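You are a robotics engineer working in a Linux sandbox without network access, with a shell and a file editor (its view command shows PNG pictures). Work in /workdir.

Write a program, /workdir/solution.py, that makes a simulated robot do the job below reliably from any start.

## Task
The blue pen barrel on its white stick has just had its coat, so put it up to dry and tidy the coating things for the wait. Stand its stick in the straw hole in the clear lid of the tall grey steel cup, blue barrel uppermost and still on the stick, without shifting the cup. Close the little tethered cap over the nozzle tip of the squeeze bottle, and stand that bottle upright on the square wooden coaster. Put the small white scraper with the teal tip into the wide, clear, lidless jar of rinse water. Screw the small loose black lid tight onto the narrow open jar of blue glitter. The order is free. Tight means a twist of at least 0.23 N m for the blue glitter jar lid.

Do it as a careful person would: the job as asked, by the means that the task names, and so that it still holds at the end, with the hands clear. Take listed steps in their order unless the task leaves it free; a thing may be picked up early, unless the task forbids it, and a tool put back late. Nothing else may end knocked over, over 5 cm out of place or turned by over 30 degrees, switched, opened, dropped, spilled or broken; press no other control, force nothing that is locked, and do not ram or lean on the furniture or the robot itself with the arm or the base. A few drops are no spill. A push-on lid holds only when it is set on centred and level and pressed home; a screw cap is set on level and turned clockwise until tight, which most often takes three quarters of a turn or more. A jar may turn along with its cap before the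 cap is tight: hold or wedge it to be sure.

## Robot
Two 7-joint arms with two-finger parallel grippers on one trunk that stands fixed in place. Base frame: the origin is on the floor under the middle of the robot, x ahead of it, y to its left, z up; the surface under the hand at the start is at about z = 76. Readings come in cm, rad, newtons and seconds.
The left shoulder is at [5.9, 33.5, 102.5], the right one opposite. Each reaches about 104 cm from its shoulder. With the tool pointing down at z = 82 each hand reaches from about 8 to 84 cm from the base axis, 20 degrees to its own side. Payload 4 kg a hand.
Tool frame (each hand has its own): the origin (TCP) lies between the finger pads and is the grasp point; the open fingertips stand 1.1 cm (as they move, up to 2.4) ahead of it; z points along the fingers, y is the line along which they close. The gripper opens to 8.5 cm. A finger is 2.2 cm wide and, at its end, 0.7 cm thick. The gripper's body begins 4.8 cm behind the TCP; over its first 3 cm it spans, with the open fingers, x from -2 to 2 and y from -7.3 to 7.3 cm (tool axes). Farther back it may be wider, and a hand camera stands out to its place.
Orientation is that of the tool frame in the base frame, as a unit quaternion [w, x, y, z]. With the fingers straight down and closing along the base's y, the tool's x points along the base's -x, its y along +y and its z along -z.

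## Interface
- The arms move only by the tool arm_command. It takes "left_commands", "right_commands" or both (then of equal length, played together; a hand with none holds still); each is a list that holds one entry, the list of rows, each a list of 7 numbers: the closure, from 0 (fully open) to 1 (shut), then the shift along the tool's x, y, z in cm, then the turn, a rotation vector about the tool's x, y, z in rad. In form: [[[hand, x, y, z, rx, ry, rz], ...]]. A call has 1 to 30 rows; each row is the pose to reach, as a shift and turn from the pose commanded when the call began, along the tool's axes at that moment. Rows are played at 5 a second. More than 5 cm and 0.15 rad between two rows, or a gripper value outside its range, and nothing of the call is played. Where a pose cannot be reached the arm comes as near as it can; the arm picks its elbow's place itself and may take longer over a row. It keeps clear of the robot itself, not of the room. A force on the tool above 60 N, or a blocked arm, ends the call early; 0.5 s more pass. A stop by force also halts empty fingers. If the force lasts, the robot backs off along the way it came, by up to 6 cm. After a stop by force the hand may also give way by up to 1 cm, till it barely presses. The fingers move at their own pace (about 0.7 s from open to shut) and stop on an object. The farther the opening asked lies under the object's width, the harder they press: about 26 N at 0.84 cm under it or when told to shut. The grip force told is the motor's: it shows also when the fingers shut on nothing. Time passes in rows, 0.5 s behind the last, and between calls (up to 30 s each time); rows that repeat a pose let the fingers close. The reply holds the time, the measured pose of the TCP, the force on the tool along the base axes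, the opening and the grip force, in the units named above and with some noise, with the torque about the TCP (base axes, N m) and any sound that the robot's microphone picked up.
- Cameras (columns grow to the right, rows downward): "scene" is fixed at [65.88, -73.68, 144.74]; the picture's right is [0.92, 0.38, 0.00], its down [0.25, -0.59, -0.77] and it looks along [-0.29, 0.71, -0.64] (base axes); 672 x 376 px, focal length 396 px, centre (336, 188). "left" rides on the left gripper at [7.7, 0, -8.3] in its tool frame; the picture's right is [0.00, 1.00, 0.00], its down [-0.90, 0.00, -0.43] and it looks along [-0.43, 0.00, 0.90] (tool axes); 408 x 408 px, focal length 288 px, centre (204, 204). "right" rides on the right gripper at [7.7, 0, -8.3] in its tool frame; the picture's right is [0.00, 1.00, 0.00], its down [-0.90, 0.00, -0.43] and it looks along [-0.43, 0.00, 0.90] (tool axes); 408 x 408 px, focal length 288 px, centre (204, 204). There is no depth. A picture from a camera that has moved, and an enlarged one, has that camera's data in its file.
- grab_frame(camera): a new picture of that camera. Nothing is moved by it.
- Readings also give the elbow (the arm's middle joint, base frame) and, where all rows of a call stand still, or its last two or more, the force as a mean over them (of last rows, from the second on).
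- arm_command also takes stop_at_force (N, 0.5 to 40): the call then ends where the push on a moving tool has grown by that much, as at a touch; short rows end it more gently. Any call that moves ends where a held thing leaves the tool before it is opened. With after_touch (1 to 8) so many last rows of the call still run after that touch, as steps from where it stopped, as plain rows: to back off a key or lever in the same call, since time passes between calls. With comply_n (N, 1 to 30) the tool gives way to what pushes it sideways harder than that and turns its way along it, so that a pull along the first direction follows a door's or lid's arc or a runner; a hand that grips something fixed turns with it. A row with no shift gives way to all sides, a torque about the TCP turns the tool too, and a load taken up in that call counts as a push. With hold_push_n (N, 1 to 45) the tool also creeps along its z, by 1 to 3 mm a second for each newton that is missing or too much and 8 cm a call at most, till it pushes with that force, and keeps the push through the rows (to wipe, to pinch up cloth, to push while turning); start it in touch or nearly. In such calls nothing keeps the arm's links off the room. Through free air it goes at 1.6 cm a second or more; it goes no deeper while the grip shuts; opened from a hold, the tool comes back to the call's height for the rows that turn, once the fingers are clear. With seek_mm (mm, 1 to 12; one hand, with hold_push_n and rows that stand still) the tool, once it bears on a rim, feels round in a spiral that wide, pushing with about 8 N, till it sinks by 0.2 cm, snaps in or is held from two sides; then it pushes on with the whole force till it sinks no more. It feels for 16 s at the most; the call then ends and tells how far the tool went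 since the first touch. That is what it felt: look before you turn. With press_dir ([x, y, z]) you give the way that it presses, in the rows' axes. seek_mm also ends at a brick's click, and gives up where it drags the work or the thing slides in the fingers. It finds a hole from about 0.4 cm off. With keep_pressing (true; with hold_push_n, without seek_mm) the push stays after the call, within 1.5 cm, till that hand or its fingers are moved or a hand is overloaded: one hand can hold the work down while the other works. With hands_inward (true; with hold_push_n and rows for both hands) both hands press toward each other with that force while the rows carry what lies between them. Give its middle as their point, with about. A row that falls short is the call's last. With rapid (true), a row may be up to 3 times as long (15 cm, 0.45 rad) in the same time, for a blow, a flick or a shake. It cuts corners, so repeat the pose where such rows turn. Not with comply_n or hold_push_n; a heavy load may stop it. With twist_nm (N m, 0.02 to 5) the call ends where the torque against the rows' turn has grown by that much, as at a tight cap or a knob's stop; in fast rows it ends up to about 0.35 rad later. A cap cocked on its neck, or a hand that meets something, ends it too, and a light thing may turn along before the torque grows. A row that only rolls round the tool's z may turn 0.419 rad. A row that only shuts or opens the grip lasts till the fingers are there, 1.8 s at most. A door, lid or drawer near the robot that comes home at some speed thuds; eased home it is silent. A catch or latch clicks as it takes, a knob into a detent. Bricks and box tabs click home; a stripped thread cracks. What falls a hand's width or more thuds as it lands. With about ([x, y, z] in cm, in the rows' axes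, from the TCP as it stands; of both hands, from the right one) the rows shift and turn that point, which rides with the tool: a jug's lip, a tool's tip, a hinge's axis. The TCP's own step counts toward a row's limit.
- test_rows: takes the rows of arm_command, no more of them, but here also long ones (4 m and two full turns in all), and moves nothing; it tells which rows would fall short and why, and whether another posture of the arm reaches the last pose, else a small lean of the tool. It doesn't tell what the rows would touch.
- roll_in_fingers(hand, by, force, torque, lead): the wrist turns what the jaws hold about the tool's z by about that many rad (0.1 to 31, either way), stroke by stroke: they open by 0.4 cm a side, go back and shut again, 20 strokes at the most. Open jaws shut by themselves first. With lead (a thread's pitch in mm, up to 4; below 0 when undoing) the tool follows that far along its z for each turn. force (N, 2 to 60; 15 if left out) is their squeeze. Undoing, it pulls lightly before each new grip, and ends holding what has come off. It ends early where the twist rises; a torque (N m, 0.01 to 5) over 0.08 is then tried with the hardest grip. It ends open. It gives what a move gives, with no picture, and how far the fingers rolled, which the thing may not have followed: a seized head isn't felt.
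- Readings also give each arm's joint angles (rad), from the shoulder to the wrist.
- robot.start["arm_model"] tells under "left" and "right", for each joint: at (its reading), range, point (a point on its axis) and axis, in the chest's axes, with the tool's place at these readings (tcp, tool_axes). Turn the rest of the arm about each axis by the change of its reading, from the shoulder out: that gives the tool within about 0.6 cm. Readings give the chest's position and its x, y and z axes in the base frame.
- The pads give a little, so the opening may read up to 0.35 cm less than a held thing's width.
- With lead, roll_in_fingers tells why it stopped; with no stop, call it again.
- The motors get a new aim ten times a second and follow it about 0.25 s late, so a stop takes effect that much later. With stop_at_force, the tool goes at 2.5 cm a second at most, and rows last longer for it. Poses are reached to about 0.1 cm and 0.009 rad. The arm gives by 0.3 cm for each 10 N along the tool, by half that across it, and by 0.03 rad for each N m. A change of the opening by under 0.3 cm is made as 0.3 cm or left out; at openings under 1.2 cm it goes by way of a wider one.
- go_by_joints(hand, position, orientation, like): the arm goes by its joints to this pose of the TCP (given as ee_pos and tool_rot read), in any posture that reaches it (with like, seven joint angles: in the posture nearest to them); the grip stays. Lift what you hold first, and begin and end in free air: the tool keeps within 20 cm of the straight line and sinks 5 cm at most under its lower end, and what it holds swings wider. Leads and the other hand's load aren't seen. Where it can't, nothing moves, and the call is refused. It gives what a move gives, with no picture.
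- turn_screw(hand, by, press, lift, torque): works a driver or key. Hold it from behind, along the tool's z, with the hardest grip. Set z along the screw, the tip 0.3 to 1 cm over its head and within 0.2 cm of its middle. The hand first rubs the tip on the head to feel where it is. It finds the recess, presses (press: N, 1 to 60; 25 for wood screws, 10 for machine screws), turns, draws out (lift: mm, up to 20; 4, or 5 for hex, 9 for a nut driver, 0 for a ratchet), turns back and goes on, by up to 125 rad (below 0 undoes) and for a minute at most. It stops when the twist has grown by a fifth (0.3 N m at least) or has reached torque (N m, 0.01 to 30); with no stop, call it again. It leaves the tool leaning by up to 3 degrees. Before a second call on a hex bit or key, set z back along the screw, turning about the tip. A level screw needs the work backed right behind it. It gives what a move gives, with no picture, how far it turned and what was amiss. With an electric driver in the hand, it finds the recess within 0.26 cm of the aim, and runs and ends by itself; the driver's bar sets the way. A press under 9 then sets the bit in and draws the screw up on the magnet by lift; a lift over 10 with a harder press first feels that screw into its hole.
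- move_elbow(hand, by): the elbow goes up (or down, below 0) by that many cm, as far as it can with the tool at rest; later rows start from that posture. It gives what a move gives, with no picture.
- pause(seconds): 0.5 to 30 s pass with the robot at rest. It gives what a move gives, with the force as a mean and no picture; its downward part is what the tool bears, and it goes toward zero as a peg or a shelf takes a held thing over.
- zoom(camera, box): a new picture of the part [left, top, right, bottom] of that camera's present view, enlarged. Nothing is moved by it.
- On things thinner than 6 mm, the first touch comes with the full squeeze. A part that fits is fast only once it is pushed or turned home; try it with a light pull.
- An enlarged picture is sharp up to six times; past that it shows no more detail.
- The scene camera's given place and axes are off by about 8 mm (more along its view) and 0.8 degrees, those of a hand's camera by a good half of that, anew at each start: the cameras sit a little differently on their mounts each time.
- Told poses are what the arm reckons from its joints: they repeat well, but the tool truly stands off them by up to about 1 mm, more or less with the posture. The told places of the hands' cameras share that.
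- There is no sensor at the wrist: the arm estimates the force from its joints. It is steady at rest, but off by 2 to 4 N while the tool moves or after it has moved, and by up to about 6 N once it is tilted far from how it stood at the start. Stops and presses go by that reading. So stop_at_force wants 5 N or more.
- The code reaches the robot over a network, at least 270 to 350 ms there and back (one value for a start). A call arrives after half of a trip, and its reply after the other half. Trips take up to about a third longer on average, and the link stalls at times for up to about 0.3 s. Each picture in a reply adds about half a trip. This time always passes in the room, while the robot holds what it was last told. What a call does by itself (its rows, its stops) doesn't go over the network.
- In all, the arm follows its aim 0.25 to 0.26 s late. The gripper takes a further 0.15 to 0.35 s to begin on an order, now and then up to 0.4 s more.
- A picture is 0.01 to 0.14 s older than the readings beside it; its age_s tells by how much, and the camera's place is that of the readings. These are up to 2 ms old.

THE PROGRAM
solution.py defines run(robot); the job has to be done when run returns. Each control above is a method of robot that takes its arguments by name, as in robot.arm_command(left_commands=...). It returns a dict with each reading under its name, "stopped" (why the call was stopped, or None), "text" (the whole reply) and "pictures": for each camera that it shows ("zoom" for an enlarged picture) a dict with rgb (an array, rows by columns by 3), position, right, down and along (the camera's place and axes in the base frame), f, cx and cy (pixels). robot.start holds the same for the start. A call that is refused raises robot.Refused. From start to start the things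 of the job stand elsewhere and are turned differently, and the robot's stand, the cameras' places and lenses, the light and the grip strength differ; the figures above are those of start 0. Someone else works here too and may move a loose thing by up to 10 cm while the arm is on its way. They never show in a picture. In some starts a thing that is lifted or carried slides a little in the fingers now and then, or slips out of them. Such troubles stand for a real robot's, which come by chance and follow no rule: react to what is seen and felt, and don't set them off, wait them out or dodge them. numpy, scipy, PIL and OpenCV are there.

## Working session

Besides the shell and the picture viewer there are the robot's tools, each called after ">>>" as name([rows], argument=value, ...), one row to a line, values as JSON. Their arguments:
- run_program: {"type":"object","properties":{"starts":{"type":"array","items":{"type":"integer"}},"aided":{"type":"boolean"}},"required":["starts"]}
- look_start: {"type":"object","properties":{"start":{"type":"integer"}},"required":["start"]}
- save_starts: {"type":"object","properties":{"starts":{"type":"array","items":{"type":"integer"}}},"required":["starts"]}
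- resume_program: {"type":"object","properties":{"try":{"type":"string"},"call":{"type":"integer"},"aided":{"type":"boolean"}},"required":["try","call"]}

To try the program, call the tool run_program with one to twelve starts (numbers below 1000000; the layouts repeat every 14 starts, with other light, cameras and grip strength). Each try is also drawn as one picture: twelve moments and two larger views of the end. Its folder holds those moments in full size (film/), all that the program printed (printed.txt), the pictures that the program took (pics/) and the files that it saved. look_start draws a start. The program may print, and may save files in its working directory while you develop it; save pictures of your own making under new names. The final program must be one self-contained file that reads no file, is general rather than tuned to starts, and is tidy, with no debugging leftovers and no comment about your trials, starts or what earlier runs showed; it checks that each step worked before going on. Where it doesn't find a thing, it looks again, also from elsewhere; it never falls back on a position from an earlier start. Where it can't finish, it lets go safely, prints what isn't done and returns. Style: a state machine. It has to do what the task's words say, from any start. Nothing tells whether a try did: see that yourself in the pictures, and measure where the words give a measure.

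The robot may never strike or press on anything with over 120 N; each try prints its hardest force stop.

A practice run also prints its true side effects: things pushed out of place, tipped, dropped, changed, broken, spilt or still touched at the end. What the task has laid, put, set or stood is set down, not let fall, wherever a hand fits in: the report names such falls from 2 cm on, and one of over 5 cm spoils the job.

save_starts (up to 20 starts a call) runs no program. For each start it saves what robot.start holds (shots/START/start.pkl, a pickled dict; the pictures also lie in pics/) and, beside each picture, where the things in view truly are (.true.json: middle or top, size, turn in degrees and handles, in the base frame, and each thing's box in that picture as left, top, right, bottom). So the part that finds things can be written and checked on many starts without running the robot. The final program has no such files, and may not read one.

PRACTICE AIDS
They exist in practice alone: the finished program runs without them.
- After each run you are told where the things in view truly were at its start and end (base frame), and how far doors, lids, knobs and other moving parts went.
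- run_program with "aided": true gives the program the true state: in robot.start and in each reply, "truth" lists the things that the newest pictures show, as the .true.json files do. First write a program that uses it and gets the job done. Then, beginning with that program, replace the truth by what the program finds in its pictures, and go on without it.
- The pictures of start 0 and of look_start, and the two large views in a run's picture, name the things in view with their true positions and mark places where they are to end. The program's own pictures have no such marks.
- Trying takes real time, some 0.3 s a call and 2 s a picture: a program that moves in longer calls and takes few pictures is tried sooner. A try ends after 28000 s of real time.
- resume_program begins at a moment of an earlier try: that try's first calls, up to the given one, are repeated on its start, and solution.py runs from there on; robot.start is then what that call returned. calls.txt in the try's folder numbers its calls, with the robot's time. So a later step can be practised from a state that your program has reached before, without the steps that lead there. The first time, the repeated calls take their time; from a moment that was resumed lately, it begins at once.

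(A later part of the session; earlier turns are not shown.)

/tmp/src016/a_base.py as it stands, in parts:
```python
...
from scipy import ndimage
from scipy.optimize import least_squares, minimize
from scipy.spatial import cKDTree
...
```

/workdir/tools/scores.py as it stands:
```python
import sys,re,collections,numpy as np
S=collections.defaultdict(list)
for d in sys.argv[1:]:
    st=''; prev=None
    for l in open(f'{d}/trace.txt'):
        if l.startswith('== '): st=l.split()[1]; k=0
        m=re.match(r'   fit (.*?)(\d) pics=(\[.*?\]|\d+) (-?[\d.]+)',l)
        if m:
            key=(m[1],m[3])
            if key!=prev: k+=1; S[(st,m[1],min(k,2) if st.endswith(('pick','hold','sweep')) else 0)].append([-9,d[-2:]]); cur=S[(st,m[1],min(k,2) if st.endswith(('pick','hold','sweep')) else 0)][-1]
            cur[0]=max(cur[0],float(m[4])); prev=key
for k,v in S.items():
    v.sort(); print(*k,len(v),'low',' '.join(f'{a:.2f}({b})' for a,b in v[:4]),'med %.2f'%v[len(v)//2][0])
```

>>> run_program(starts=[1,2,3,5], aided=true)

```text
start 1: the program ran to its end; ended at 168 s after 82 calls; force stops 0; side effects: none; picture: runs/018_start1/film.png
truly, at the start (base frame, cm): bottle tip cap middle [60.6, -9.3, 94.4], turned to 72.0 degrees (shut 0.0, open 100.0); squeeze bottle middle [58.4, -7.7, 84.2], turned 158.0 degrees; wooden coaster middle [60.3, 11.5, 76.5], turned -13.0 degrees; silicone scraper middle [27.7, 15.1, 76.5], turned -177.0 degrees; rinse water jar middle [32.9, 29.1, 80.5], turned 158.0 degrees; blue glitter jar middle [41.8, 31.4, 79.7], turned -148.0 degrees; pen stick middle [55.0, -28.2, 76.7], turned 127.0 degrees; tumbler middle [57.0, -56.9, 85.8], turned -83.0 degrees; left turner arm middle [55.2, -42.0, 85.8],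 turned to 0.0 degrees (shut 0.0, open 360.0); right turner arm middle [64.9, -55.9, 85.8], turned to -0.0 degrees (shut 0.0, open 360.0); blue glitter jar lid middle [44.0, 20.0, 76.6], turned -90.0 degrees; clear cup lid middle [43.0, -9.6, 93.2], turned -90.0 degrees; tile coaster middle [54.5, 28.5, 76.4], turned -86.0 degrees; nozzle cap middle [58.4, -7.7, 93.5], turned 158.0 degrees; crumpled paper scrap middle [39.9, -11.0, 89.0], turned -7.0 degrees
truly, at the end (base frame, cm): bottle tip cap middle [63.3, 12.3, 95.2], turned to 72.4 degrees (shut 0.0, open 100.0); squeeze bottle middle [60.6, 12.1, 85.0], turned -162.0 degrees; wooden coaster middle [60.3, 12.5, 76.5], turned -11.0 degrees; silicone scraper middle [27.7, 15.1, 76.5], turned -177.0 degrees; rinse water jar middle [32.9, 29.1, 80.5], turned 158.0 degrees; blue glitter jar middle [41.8, 31.4, 79.7], turned -148.0 degrees; pen stick middle [55.0, -28.2, 76.7], turned 127.0 degrees; tumbler middle [57.0, -56.9, 85.8], turned -83.0 degrees; left turner arm middle [55.2, -42.0, 85.8], turned to 0.0 degrees (shut 0.0, open 360.0); right turner arm middle [64.9, -55.9, 85.8], turned to -0.0 degrees (shut 0.0, open 360.0)
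truly, parts that move: bottle tip cap turns from 0 (shut) to 100 (open) degrees: 72 at the start, 72 to 72.4 on the way, 72.4 at the end; left turner arm turns from 0 (shut) to 360 (open) degrees: 0 at the start, 0 to 0 on the way, 0 at the end; right turner arm turns from 0 (shut) to 360 (open) degrees: -0 at the start, -0 to -0 on the way, -0 at the end; heat gun button slides from 0 (shut) to 2 (open) mm: -0 at the start, -0 to -0 on the way, -0 at the end; stand twist clutch turns from 0 (shut) to 90 (open) degrees: 0 at the start, 0 to 0 on the way, 0 at the end
Done: stand the squeeze bottle on the coaster
clock 168.3 calls 82 pics 36

start 2: the program ran to its end; ended at 426 s after 175 calls; force stops 0; side effects: none; picture: runs/018_start2/film.png
truly, at the start (base frame, cm): bottle tip cap middle [63.8, -0.1, 94.4], turned to 72.0 degrees (shut 0.0, open 100.0); squeeze bottle middle [65.3, -2.4, 84.2], turned -43.0 degrees; wooden coaster middle [69.4, 16.0, 76.5], turned 76.0 degrees; silicone scraper middle [34.5, -8.3, 76.5], turned 80.0 degrees; rinse water jar middle [29.3, 41.1, 80.5], turned 136.0 degrees; blue glitter jar middle [46.1, 10.9, 79.7], turned 143.0 degrees; pen stick middle [60.0, -23.2, 76.7], turned 127.0 degrees; drying cup straw hole top [48.0, -5.0, 83.9], turned -90.0 degrees; clear cup lid middle [48.0, -4.6, 93.2], turned -90.0 degrees; crumpled paper scrap middle [44.9, -6.0, 89.0], turned -7.0 degrees; crumpled paper scrap middle [46.8, -8.0, 88.6], turned -119.0 degrees; crumpled paper scrap middle [49.3, -7.9, 88.7], turned -26.0 degrees; crumpled paper scrap middle [45.2, -3.9, 89.0], turned -51.0 degrees; crumpled paper scrap middle [45.6, -7.0, 87.6], turned -124.0 degrees; crumpled paper scrap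 middle [48.1, -8.2, 87.3], turned 100.0 degrees; crumpled paper scrap middle [46.8, -2.4, 89.1], turned 116.0 degrees
truly, at the end (base frame, cm): bottle tip cap middle [65.7, 7.8, 94.7], turned to 73.6 degrees (shut 0.0, open 100.0); squeeze bottle middle [68.4, 8.1, 84.6], turned -20.0 degrees; wooden coaster middle [69.5, 16.2, 76.5], turned 76.0 degrees; silicone scraper middle [34.5, -8.3, 76.5], turned 80.0 degrees; rinse water jar middle [29.3, 41.1, 80.5], turned 136.0 degrees; blue glitter jar middle [46.1, 10.9, 79.7], turned 143.0 degrees; pen stick middle [60.0, -23.2, 76.7], turned 127.0 degrees; tumbler middle [62.0, -51.9, 85.8], turned -83.0 degrees; left turner arm middle [60.2, -37.1, 85.8], turned to 0.0 degrees (shut 0.0, open 360.0)
truly, parts that move: bottle tip cap turns from 0 (shut) to 100 (open) degrees: 72 at the start, 72 to 73.6 on the way, 73.6 at the end; left turner arm turns from 0 (shut) to 360 (open) degrees: 0 at the start, 0 to 0 on the way, 0 at the end; heat gun button slides from 0 (shut) to 2 (open) mm: -0 at the start, -0 to -0 on the way, -0 at the end; right turner arm turns from 0 (shut) to 360 (open) degrees: -0 at the start, -0 to -0 on the way, -0 at the end
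Trouble in 'carry' (stand the squeeze bottle on the coaster): the bottle slipped out of the fingers
Trouble in 'find' (stand the squeeze bottle on the coaster): the bottle is not to be seen
Trouble in 'find' (stand the squeeze bottle on the coaster): the bottle is not to be seen
Trouble in 'find' (stand the squeeze bottle on the coaster): the bottle is not to be seen
Trouble in 'find' (stand the squeeze bottle on the coaster): the bottle is not to be seen
NOT DONE: stand the squeeze bottle on the coaster
clock 426.1 calls 175 pics 69

start 3: the program ran to its end; ended at 222 s after 124 calls; force stops 0; side effects: none; picture: runs/018_start3/film.png
truly, at the start (base frame, cm): bottle tip cap middle [67.6, -11.7, 94.4], turned to 72.0 degrees (shut 0.0, open 100.0); squeeze bottle middle [69.8, -10.1, 84.2], turned 49.0 degrees; wooden coaster middle [66.1, 9.1, 76.5], turned 97.0 degrees; silicone scraper middle [31.3, 8.0, 76.5], turned 26.0 degrees; rinse water jar middle [22.7, 31.3, 80.5], turned 179.0 degrees; blue glitter jar middle [34.3, -9.8, 79.7], turned -91.0 degrees; pen stick middle [55.0, -28.2, 76.7], turned 127.0 degrees; drying cup straw hole top [43.0, -10.0, 83.9], turned -90.0 degrees; clear cup lid middle [43.0, -9.6, 93.2], turned -90.0 degrees; crumpled paper scrap middle [41.8, -13.0, 88.6], turned -119.0 degrees; crumpled paper scrap middle [44.3, -12.9, 88.7], turned -26.0 degrees; crumpled paper scrap middle [39.9, -11.0, 89.0], turned -7.0 degrees; crumpled paper scrap middle [40.2, -8.9, 89.0], turned -51.0 degrees; crumpled paper scrap middle [41.8, -7.4, 89.1], turned 116.0 degrees; crumpled paper scrap middle [45.2, -12.3, 87.2], turned 175.0 degrees; crumpled paper scrap middle [44.3, -7.1, 88.7], turned -142.0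 degrees
truly, at the end (base frame, cm): bottle tip cap middle [64.7, 8.2, 95.2], turned to 72.8 degrees (shut 0.0, open 100.0); squeeze bottle middle [66.1, 10.5, 85.0], turned 72.0 degrees; wooden coaster middle [66.0, 10.6, 76.5], turned 98.0 degrees; silicone scraper middle [31.3, 8.0, 76.5], turned 26.0 degrees; rinse water jar middle [22.7, 31.3, 80.5], turned 179.0 degrees; blue glitter jar middle [34.3, -9.8, 79.7], turned -91.0 degrees; pen stick middle [55.0, -28.2, 76.7], turned 127.0 degrees; tumbler middle [57.0, -56.9, 85.8], turned -83.0 degrees; left turner arm middle [55.2, -42.1, 85.8], turned to 0.0 degrees (shut 0.0, open 360.0); right turner arm middle [64.9, -55.9, 85.8], turned to -0.0 degrees (shut 0.0, open 360.0)
truly, parts that move: bottle tip cap turns from 0 (shut) to 100 (open) degrees: 72 at the start, 72 to 72.8 on the way, 72.8 at the end; left turner arm turns from 0 (shut) to 360 (open) degrees: 0 at the start, 0 to 0 on the way, 0 at the end; right turner arm turns from 0 (shut) to 360 (open) degrees: -0 at the start, -0 to -0 on the way, -0 at the end; stand pole slides from 0 (shut) to 130 (open) mm: 0.1 at the start, 0.1 to 0.1 on the way, 0.1 at the end; stand twist clutch turns from 0 (shut) to 90 (open) degrees: 0 at the start, 0 to 0 on the way, 0 at the end; heat gun button slides from 0 (shut) to 2 (open) mm: -0 at the start, -0 to -0 on the way, -0 at the end; phone holder turns from 0 (shut) to 80 (open) degrees: 0 at the start, 0 to 0 on the way, 0 at the end
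Done: stand the squeeze bottle on the coaster
clock 222.0 calls 124 pics 55

start 5: the program ran to its end; ended at 168 s after 82 calls; force stops 0; side effects: none; picture: runs/018_start5/film.png
truly, at the start (base frame, cm): bottle tip cap middle [65.1, -5.4, 94.4], turned to 72.0 degrees (shut 0.0, open 100.0); squeeze bottle middle [63.6, -7.7, 84.2], turned -110.0 degrees; wooden coaster middle [63.9, 12.1, 76.5], turned -21.0 degrees; silicone scraper middle [42.2, 10.3, 76.5], turned 78.0 degrees; rinse water jar middle [28.2, 42.2, 80.5], turned -27.0 degrees; blue glitter jar middle [30.2, -6.2, 79.7], turned -164.0 degrees; pen stick middle [55.0, -28.2, 76.7], turned 127.0 degrees; drying cup straw hole top [43.0, -10.0, 83.9], turned -90.0 degrees; clear cup lid middle [43.0, -9.6, 93.2], turned -90.0 degrees; crumpled paper scrap middle [44.3, -12.9, 88.7], turned -26.0 degrees; crumpled paper scrap middle [39.9, -11.0, 89.0], turned -7.0 degrees; crumpled paper scrap middle [41.8, -13.0, 88.6], turned -119.0 degrees; crumpled paper scrap middle [40.2, -8.9, 89.0], turned -51.0 degrees; crumpled paper scrap middle [41.8, -7.4, 89.1], turned 116.0 degrees; crumpled paper scrap middle [44.3, -7.1, 88.7], turned -142.0 degrees; crumpled paper scrap middle [40.5, -12.0, 87.6], turned -124.0 degrees
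truly, at the end (base frame, cm): bottle tip cap middle [64.7, 14.9, 95.2], turned to 72.5 degrees (shut 0.0, open 100.0); squeeze bottle middle [64.0, 12.2, 85.0], turned -90.0 degrees; wooden coaster middle [63.9, 12.1, 76.5], turned -21.0 degrees; silicone scraper middle [42.2, 10.3, 76.5], turned 78.0 degrees; blue glitter jar middle [30.2, -6.2, 79.7], turned -164.0 degrees; pen stick middle [55.0, -28.2, 76.7], turned 127.0 degrees; tumbler middle [57.0, -56.9, 85.8], turned -83.0 degrees; left turner arm middle [55.2, -42.1, 85.8], turned to 0.0 degrees (shut 0.0, open 360.0)
truly, parts that move: bottle tip cap turns from 0 (shut) to 100 (open) degrees: 72 at the start, 72 to 72.5 on the way, 72.5 at the end; left turner arm turns from 0 (shut) to 360 (open) degrees: 0 at the start, 0 to 0 on the way, 0 at the end; heat gun button slides from 0 (shut) to 2 (open) mm: -0 at the start, -0 to -0 on the way, -0 at the end
Done: stand the squeeze bottle on the coaster
clock 167.8 calls 82 pics 36
```

```bash
cd /workdir; for n in 1 2 3 5; do echo -n "$n: "; grep "drift\|SLIP\|TROUBLE\|== Shelve" runs/018_start$n/trace.txt | sed 's/   drift //; s/ \[0 0\]//; s/.*SLIP.*/SLIP/; s/.*TROUBLE.*/!!/; s/== ShelveBottle.//; s/ cpu.*//; s/^0.9[5-9]$/./; s/^1.00$/./' | tr '\n' ' '; echo; done; awk '/SLIP/{f++} f>1' runs/018_start2/trace.txt | awk '/== Job.survey/{exit} 1' | grep -v "tip cap" | cut -c1-110; grep "fit bottle0 pics=[0-9]" runs/018_start2/trace.txt; for n in 1 3 5; do awk '/== ShelveBottle.aim/{f=1} /== ShelveBottle.(set|car)/{f=0} f&&/fit /' runs/018_start$n/trace.txt; done; python3 tools/scores.py runs/013_* runs/016_* | grep -i "bottle0"
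```

```text
1: find pick carry . . . . . . . . . SLIP 0.39 [ 5 10] . . . . . . aim set_down check 
2: find pick carry . SLIP 0.24 [10 10] . . . . . . . SLIP 0.50 [ -2 -10] . . . SLIP !! find !! find !! find !! find !! 
3: find pick carry . . . . . . . . . . . SLIP 0.39 [-4  4] SLIP 0.81 [  1 -10] . 0.94 0.91 0.91 aim carry . . . . . . . . . . . . . . . aim set_down check 
5: find pick carry . . . . . . . . SLIP 0.40 [ 4 10] . . . . . . . aim set_down check 
   SLIP [67.27  6.53 91.06]
[56 t=119.5] arm r p=[67.28  6.52 91.11] F=[ 0.7 -4.1  1.6] T=[0.3  0.38 0.33] w=6.53 gf=0.4  
   ~~ ze bottle:[68.0, 5.9, 84.3] y-26.0 t0
[57 t=121.2] arm r p=[67.26  6.51 91.12] F=[ 0.  -3.9  2.2] T=[0.47 0.3  0.35] w=5.95 gf=21.5  
[58 t=122.7] arm r p=[67.51  7.89 91.14] F=[ 1.  -4.5  1.9] T=[0.35 0.23 0.34] w=5.95 gf=21.4 {'stop_at_force'
   ~~ ze bottle:[68.4, 7.4, 84.3] y-23.0 t2
[59] grab_frame right #25
   drift 0.50 [ -2 -10]
[60 t=124.9] arm r p=[67.59  7.93 93.02] F=[ 1.2 -2.4 -3.8] T=[0.33 0.11 0.08] w=5.95 gf=20.7 {'stop_at_force'
   ~~ ze bottle:[68.5, 7.5, 86.2] y-23.0 t1
[61] grab_frame right #26
   drift 0.98 [0 0]
[62 t=126.9] arm r p=[67.78  9.25 93.17] F=[ 0.4 -3.3 -2.8] T=[0.22 0.05 0.36] w=5.95 gf=21.3 {'stop_at_force'
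   ~~ ze bottle:[68.7, 8.8, 86.4] y-21.0 t1
[63] grab_frame right #27
   drift 0.99 [0 0]
[64 t=129.1] arm r p=[68.11 10.52 93.11] F=[ 0.5 -3.9 -2.9] T=[0.34 0.13 0.51] w=5.95 gf=21.8 {'stop_at_force'
   ~~ ze bottle:[69.1, 10.1, 86.3] y-18.0 t1
[65] grab_frame right #28
   drift 0.99 [0 0]
   SLIP [68.11 10.52 93.11]
[66 t=131.3] arm r p=[68.11 10.54 93.13] F=[ 0.  -3.1  0.2] T=[0.19 0.18 0.36] w=6.56 gf=0.4  
   ~~ ze bottle:[68.9, 9.4, 85.0] y-14.0 t2
[67 t=133.1] arm r p=[68.12 10.49 93.36] F=[-0.2 -3.6  1.9] T=[0.14 0.11 0.26] w=5.41 gf=1.2  
[68 t=134.6] arm r p=[68.54 11.72 93.71] F=[-0.3 -6.1  8.3] T=[-0.04  0.07  0.47] w=5.41 gf=1.7 {'stop_at_forc
   ~~ ze bottle:[69.4, 10.3, 85.2] y-11.0 t6
!! TROUBLE the bottle slipped out of the fingers
== Job.recover cpu=24
[69 t=135.9] arm l p=[ 29.98  49.95 112.  ] F=[-1.4 -0.2  0. ] T=[ 0.1  -0.42  0.07] w=8.51 gf=0.1  
[70 t=138.8] arm r p=[68.51 11.74 93.63] F=[ 1.6 -2.6 -0.1] T=[0.24 0.23 0.27] w=7.65 gf=0.3  
   ~~ ze bottle:[69.0, 9.8, 85.1] y-12.0 t1
[71 t=141.8] arm r p=[60.58 13.72 98.94] F=[-0.3 -3.8  0.1] T=[0.36 0.16 0.48] w=7.62 gf=0.0  
   ~~ ze bottle:[68.4, 8.1, 84.6] y-20.0 t11
[72 t=144.7] go_ r p=[ 57.64 -32.42 112.06] F=[ 0.8 -0.9 -0.1] T=[ 0.2   0.17 -0.05] w=7.62 gf=0.1 dq=0.02  
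[73 t=147.5] go_ r p=[ 29.92 -50.04 112.04] F=[ 0.5 -1.6 -0.2] T=[ 0.38  0.2  -0.04] w=7.62 gf=0.0 dq=0.02  
[74 t=148.9] arm r p=[ 29.97 -50.04 112.03] F=[ 0.6 -1.7 -0.3] T=[ 0.37  0.19 -0.04] w=8.51 gf=0.0  
   fit bottle0 pics=10 0.48 at [65.33 -2.49 76.  ] err=[ 0.03 -0.09] 2.1s
   fit bottle0 pics=8 0.26 UNSURE at [ 59.35 -35.36  76.  ] err=[ -9.05 -43.46] 2.0s
   fit bottle0 pics=8 0.25 UNSURE at [68.31  7.7  76.  ] err=[-0.09 -0.4 ] 1.2s
   fit bottle0 pics=8 0.29 UNSURE at [68.47  7.84 76.  ] err=[ 0.07 -0.26] 2.2s
   fit bottle0 pics=8 0.26 UNSURE at [68.46  7.55 76.  ] err=[ 0.06 -0.55] 2.3s
   fit bottle0 pics=8 0.31 UNSURE at [68.6   7.65 76.  ] err=[ 0.2  -0.45] 2.3s
   fit bottle0 pics=[32, 33] 0.59 at [60.28 11.41 78.03] err=[-0.02  0.11] 0.1s
   fit bottle0 pics=[32, 33] 0.60 at [60.23 11.51 78.09] err=[-0.07  0.21] 0.7s
   fit coaster0 pics=[32, 33] 0.72 at [60.47 12.26 76.  ] err=[ 0.17 -0.24] da=-90 0.1s
   fit coaster0 pics=[32, 33] 0.63 at [60.65 13.01 76.  ] err=[0.35 0.51] da=89 0.3s
   fit bottle0 pics=[33, 34] 0.20 UNSURE at [66.54  8.7  78.05] err=[-0.16  0.1 ] 0.1s
   fit bottle0 pics=[33, 34] 0.50 at [66.83  8.32 79.67] err=[ 0.13 -0.28] 0.8s
   fit coaster0 pics=[33, 34] 0.67 at [66.28  9.84 76.  ] err=[ 0.28 -0.76] da=-180 0.1s
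   fit coaster0 pics=[33, 34] 1.01 at [66.18 10.46 76.  ] err=[ 0.18 -0.14] da=-90 0.3s
   fit coaster0 pics=[35] 0.53 UNSURE at [66.67  9.65 76.  ] err=[ 0.67 -0.95] da=-174 0.1s
   fit coaster0 pics=[35] 0.53 UNSURE at [58.17 13.04 76.  ] err=[-7.83  2.44] da=64 0.2s
   fit bottle0 pics=[51, 52] 0.49 at [66.61  9.76 77.99] err=[ 0.11 -0.24] 0.1s
   fit bottle0 pics=[51, 52] 0.58 at [66.56  9.92 78.07] err=[ 0.06 -0.08] 0.7s
   fit coaster0 pics=[51, 52] 0.80 at [66.22 10.41 76.  ] err=[ 0.22 -0.19] da=180 0.1s
   fit coaster0 pics=[51, 52] 0.80 at [66.23 10.42 76.  ] err=[ 0.23 -0.18] da=-180 0.2s
   fit bottle0 pics=[32, 33] 0.39 at [63.83 12.07 78.11] err=[-0.27  0.27] 0.1s
   fit bottle0 pics=[32, 33] 0.60 at [64.08 11.67 77.81] err=[-0.02 -0.13] 0.8s
   fit coaster0 pics=[32, 33] 0.94 at [63.93 12.11 76.  ] err=[0.03 0.01] da=-89 0.1s
   fit coaster0 pics=[32, 33] 0.94 at [63.94 12.11 76.  ] err=[0.04 0.01] da=-179 0.3s
```

```bash
cd /workdir; awk '/== ShelveBottle.carry/{f++} f' runs/017_start5/trace.txt | awk '/== Job.survey/{exit} 1' | grep -v "tip cap\|grab\|has_slid" | cut -c1-110 | tail -14; cat tools/scores.py | head -20; for d in runs/013_* runs/016_*; do grep "fit bottle0 pics=[0-9]" $d/trace.txt | head -1 | awk '{printf "%s ", $4}'; done
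```

```text
[43 t=98.9] arm r p=[63.36  0.46 88.85] F=[ 0.8 -2.9 -5.3] T=[ 0.09 -0.21  0.4 ] w=6.08 gf=27.4 {'stop_at_forc
   ~~ ze bottle:[63.6, 0.2, 85.6] y-104.0 t1
   drift 0.37 [-3 10]
!! TROUBLE the bottle has slid in the fingers
== Job.recover cpu=22
[45 t=100.4] arm l p=[ 29.98  49.98 112.01] F=[0.  3.6 1. ] T=[-0.31  0.08 -0.04] w=8.52 gf=0.1  
[46 t=103.2] arm r p=[63.28 -7.42 90.78] F=[-0.3 -4.7 -4. ] T=[ 0.34 -0.3   0.57] w=6.08 gf=27.8  
   ~~ ze bottle:[63.5, -7.7, 87.5] y-112.0 t1
[47 t=107.2] arm r p=[63.34 -7.48 87.59] F=[-0.8 -2.8 -4.1] T=[ 0.24 -0.35  0.4 ] w=6.08 gf=27.9 {'stop_at_for
   ~~ ze bottle:[63.6, -7.7, 84.3] y-112.0 t1
[48 t=109.9] arm r p=[63.29 -7.47 87.6 ] F=[-0.3 -3.5 -2.8] T=[ 0.13 -0.46  0.27] w=8.36 gf=0.1  
[49 t=112.9] arm r p=[57.6  -1.69 93.58] F=[ 0.3 -4.  -1.3] T=[ 0.21 -0.29  0.21] w=8.36 gf=0.1  
[50 t=117.0] go_ r p=[ 29.98 -50.04 111.99] F=[ 2.1 -1.3 -0.8] T=[ 0.24  0.39 -0.17] w=8.36 gf=0.0 dq=0.01  
[51 t=118.0] arm r p=[ 30.03 -50.02 112.  ] F=[ 2.3 -1.1 -0.8] T=[ 0.21  0.41 -0.17] w=8.36 gf=0.0  
import sys,re,collections,numpy as np
S=collections.defaultdict(list)
for d in sys.argv[1:]:
    st=''; prev=None
    for l in open(f'{d}/trace.txt'):
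        if l.startswith('== '): st=l.split()[1]; k=0
        m=re.match(r'   fit (.*?)(\d) pics=(\[.*?\]|\d+) (-?[\d.]+)',l)
        if m:
            key=(m[1],m[3])
            if key!=prev: k+=1; S[(st,m[1],min(k,2) if st.endswith(('pick','hold','sweep')) else 0)].append([-9,d[-2:]]); cur=S[(st,m[1],min(k,2) if st.endswith(('pick','hold','sweep')) else 0)][-1]
            cur[0]=max(cur[0],float(m[4])); prev=key
for k,v in S.items():
    v.sort(); print(*k,len(v),'low',' '.join(f'{a:.2f}({b})' for a,b in v[:4]),'med %.2f'%v[len(v)//2][0])
0.55 0.55 0.59 0.53 0.55 0.54 0.58 0.54 0.49 0.56 0.54 0.64 0.52 0.53 0.51 0.59 0.58 0.60 0.55 0.54 0.59 0.53 0.51 0.54 
```

```bash
cd /workdir; sed -i 's/from scipy.optimize import least_squares, minimize/from scipy.optimize import least_squares/' src/a_base.py; cat src/*.py > solution.py; grep -n "minimize" solution.py; python3 -m pyflakes solution.py 2>&1 | head; python3 - <<'E'
import ast,re,collections
s=open('/workdir/solution.py').read(); t=ast.parse(s)
names=set()
for n in ast.walk(t):
    if isinstance(n,(ast.FunctionDef,ast.ClassDef)): names.add(n.name)
    elif isinstance(n,ast.Name) and isinstance(n.ctx,ast.Store): names.add(n.id)
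    elif isinstance(n,ast.alias): names.add((n.asname or n.name))
    elif isinstance(n,ast.Attribute) and isinstance(n.ctx,ast.Store): names.add(n.attr)
print([n for n in names if len(re.findall(r'\b'+n+r'\b',s))<2])
for f in ast.walk(t):
    if isinstance(f,ast.FunctionDef):
        st={n.id for n in ast.walk(f) if isinstance(n,ast.Name) and isinstance(n.ctx,ast.Store)}|{a.arg for a in f.args.args}
        ld={n.id for n in ast.walk(f) if isinstance(n,ast.Name) and isinstance(n.ctx,ast.Load)}
        if st-ld-{'_','self'}: print(f.name,st-ld-{'_','self'})
L=s.split('\n'); print(len(L),sum(len(l)>120 for l in L),sum(len(l)>130 for l in L),max(map(len,L)))
E
awk 'length>120{print FILENAME":"FNR": "$0}' src/*.py
```

```text
python3.13: No module named pyflakes
['__getitem__', 'ndimage']
1885 48 7 141
src/a_base.py:122:     knuckle, crank = np.array([0, half + 2.1, tip - 5.2, 1.4]), np.array([0, 5.0 + 0.1 * width, -6.3 - 0.27 * width, 1.3])
src/a_base.py:124:               (0, half + 0.3, tip - 5.3, 1.9), (0, half / 2 + 1.0, -6.0, 1.9), (0, 1.9, -8.0, 2.4), (5.8, 3.0, -15.2, 2.0)]
src/b_arm.py:193:         cost = (np.broadcast_to(costs, len(options))[owner] + 0.5 * np.maximum(0, 3.5 - room) + 3 * np.maximum(0, 1.2 - room)
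src/b_arm.py:216:         """For each posture: its clearance, its height over the clutter, and how far a load is inside the bench's edge."""
src/b_arm.py:297:             count = int(max(1, np.ceil(np.linalg.norm(next_place - place) / step), np.ceil(np.linalg.norm(twist) / swing)))
src/c_cam.py:116:         likeness = cv2.matchTemplate(detail(later, 110 + 2 * reach, 56 + 2 * reach), detail(self, 110, 56), cv2.TM_CCOEFF_NORMED)
src/c_cam.py:224:         """A list with the picture from about the wished view, the more `unlike` earlier pictures the better; or an empty one."""
src/c_cam.py:242:                 gap = np.minimum(gap, np.maximum(np.linalg.norm(lines[..., :2] - (x, y), axis=2) - radius, lines[..., 2] - top))
src/d_see.py:9:     return np.column_stack([radius * heading(angles) + z * UP, heading(angles + np.pi / 2), np.tile((0, half), (count, 1))])
src/d_see.py:59:         return Shape([self.edges + (*by, 0, 0, 0, 0, 0)], [(*patch[:2], patch[2] + by) for patch in self.patches], self.sure)
src/d_see.py:183:     handle = np.array([(-5.4, -0.7), (-5.2, -1.05), (1.05, -1.2), (4.05, -0.85), (4.45, -0.35), (4.1, 0.65), (3.05, 1.25),
src/d_see.py:197:                          dots((4.7, 4.9), 0, (blade_height - 0.3, blade_height + 0.3)), sloping(dots(np.arange(-4.5, 3), 0), 0.7))
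src/d_see.py:206: LIDDED_JAR = Shape([ring(2.32, JAR_HEIGHT + 0.3, half=FAR), ring(2.35, JAR_HEIGHT - 0.8, half=NEAR), ring(2.05, 0.2, 16, NEAR),
src/d_see.py:211: CUP = Thing("cup", [Shape([ring(4.8, 18.0), ring(4.15, 18.0), ring(0.87, HOLE_HEIGHT, 12)], sure=0.35)], body=((5.3, 18.0),))
src/d_see.py:226:                                    ("wood", -0.5, line(square(6.5, 0.1), 3.0)[:, :3])], sure=0.55)], mark=("wood", 2.5, 0.0))
src/d_see.py:228: SCRAPER = Thing("scraper", FLAT_SCRAPERS + [scraper_on_edge(0.1, 0.6), scraper_on_edge(0.0, 2.0)], lift=0.5, mark=("teal", 0.7, 4.4),
src/d_see.py:232:                            ("blue", -0.4, dots([*np.arange(12.9, 15.4, 0.4), *np.arange(29.7, 32, 0.4)], 0, 0))], sure=0.62)
src/d_see.py:238:                                  flanks(17.7 * UP, 19.8 * UP, (0.46, 0.3), 0.25), flanks(15.4 * UP, 16.3 * UP, 2.17, 0.3)], sure=0.17)])
src/d_see.py:241: TIP_CAP = Shape([flanks(19.05 * UP, 20.15 * UP, 0.46, 0.14), ring(0.46, 19.02, 10), ring(0.38, 20.27, 10), line(STRAP, 0.35),
src/d_see.py:242:                  line(STRAP * (1, -1, 1), 0.35), flanks((0.63, 0, 17.7), (0.75, 0, 19.0), 0.07, 0.3)], sure=0.2).shifted(-HINGE)
src/d_see.py:249:         return bottle.place + turned.apply(HINGE), (turned * Rotation.from_rotvec(guesses[:, 1:] * (0, 1, 0))).as_matrix()
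src/e_job.py:20:         self.rig.standing[thing.name] = [(*seen.place[:2], radius + doubt, seen.place[2] + height) for radius, height in thing.body]
src/e_job.py:36:                 for x, y, azimuth, dip in self.VIEWS + min(self.surveys, 1) * rng.uniform(-1, 1, (4, 4)) * (5, 7, 15, 5):
src/e_job.py:37:                     own += rig.look(arm, np.array([x, y * arm.sign, TABLE]), azimuth * arm.sign * DEG, dip * DEG, 48, leeway=40)
src/e_job.py:56:             rig.standing["turners"] = [(*spot, 5.5, CLUTTER_TOP) for spot in self[STAND].place[:2] + self.TURNERS_FROM_STAND]
src/e_job.py:62:             pictures += self.rig.look(arm, target, straight + arm.sign * swing * DEG, dip * DEG, distance, radius, leeway, pictures)
src/e_job.py:69:             pictures += self.pictures_of(arm, last.point(0, 0, 0.6 * thing.height), [(swing, 72 - 1.2 * thing.height)], distance)
src/e_job.py:149:             return self.arm.to_base(pads + swung @ (self.place - pads) + guesses[:, :3]), self.arm.frame @ swung @ self.frame
src/e_job.py:152:         guesses = dots(np.arange(-8, 9) * 0.25, (-0.2, 0, 0.2), np.arange(-4, 5) * 0.25, 0, np.arange(-24, 25, 2) * DEG, 0)
src/e_job.py:198:                 for onward in placings(arm, place, frame, start=plan.postures[0], load=thing.balls(place, frame), **scene)[:1]:
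src/e_job.py:231:         """Go in by one of the plans and grip, looking on the way; the thing's sighting, or None if it was no longer there."""
src/e_job.py:280:         plans = goals and self.plan_with_carry(thing, [[raised(pose, 4, back=6), pose] for pose in grasps], 0.0, opening, glides)
src/e_job.py:284:             arm.ease(*cheapest(glides(arm, arm.held.place, arm.held.frame, margin=0.0), f"move the {thing.name}").poses[1:-1])
src/e_job.py:349:         poses = [(goal - tool @ place, tool) for goal in self.bench.open_places(TABLE + SCRAPER.lift)[:3] for tool in tools]
src/e_job.py:404:         inside = np.vstack([jar.place + ring(radius, z, 16)[:, :3] for radius in (0.8, 1.8, 2.7) for z in (0.6, 1.3, 2.0)])
src/e_job.py:442:         return at_height(self.bench[GLITTER_JAR].place, self.SEATED + self.TIPS_OVER_RIM + fingertip_reach(self.LID_WIDTH))
src/e_job.py:447:         return arm.plans([[raised(pose, JAR_HEIGHT + 5), pose] for pose in poses], width=self.PICKING_WIDTH, touching=[LID.name],
src/e_job.py:471:         poses = [raised((jar.point(0, 0, z), tool_frame(azimuth, pitch * DEG, flipped)), 0, back=1.0) for azimuth, pitch, flipped, z in ways]
src/e_job.py:472:         grips = self.rig.plans([[raised(pose, 10, back=2), pose] for pose in poses], [0.06 * way[1] for way in ways], 14,
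src/e_job.py:487:         """There is no room for both hands: bring the lid into the open if it is hemmed in or in the way, else the jar."""
src/e_job.py:489:         if jar.shape is OPEN_JAR and not any(places and self.lid_grasps(arm, arm.other.parked_posture) for arm in self.rig.arms):
src/e_job.py:490:             grasps = [pinch_pose(self.bench[LID].point(0, 0, self.TIPS_OVER_RIM), tool_frame(azimuth, pitch * DEG), self.LID_WIDTH)
src/e_job.py:589:         seen = GLITTER_JAR.find(self.bench.pictures_of(arm, jar.point(0, 0, 4), [(0, 50)], 30, 10, leeway=50), jar.place, 1.5)
src/e_job.py:673:         options = [[(place - 9 * heading(bearing(frame[:, 2])) + 4 * UP, frame), (place, frame)] for place, frame in poses]
src/e_job.py:681:         return self.glides(BOTTLE, [self.bench[COASTER].place], (0, -20, 20, -40, 40), self.LIFT, arm, place, frame, **rules)
src/e_job.py:701:         """How far the bottle may have sunk since the last look, to judge by the ribs of its top in the hand's own pictures."""
src/e_job.py:768:         return arm.plans([[raised(pose, self.DEPTH + 5), pose, raised(pose, 1, back=5)] for pose in poses], touching=[CUP.name], **rules)
src/e_job.py:815:                    for swing in (20, -25) for picture in self.bench.pictures_of(arm, hole + 9 * UP, [(swing, 25)], 34, 15))
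```

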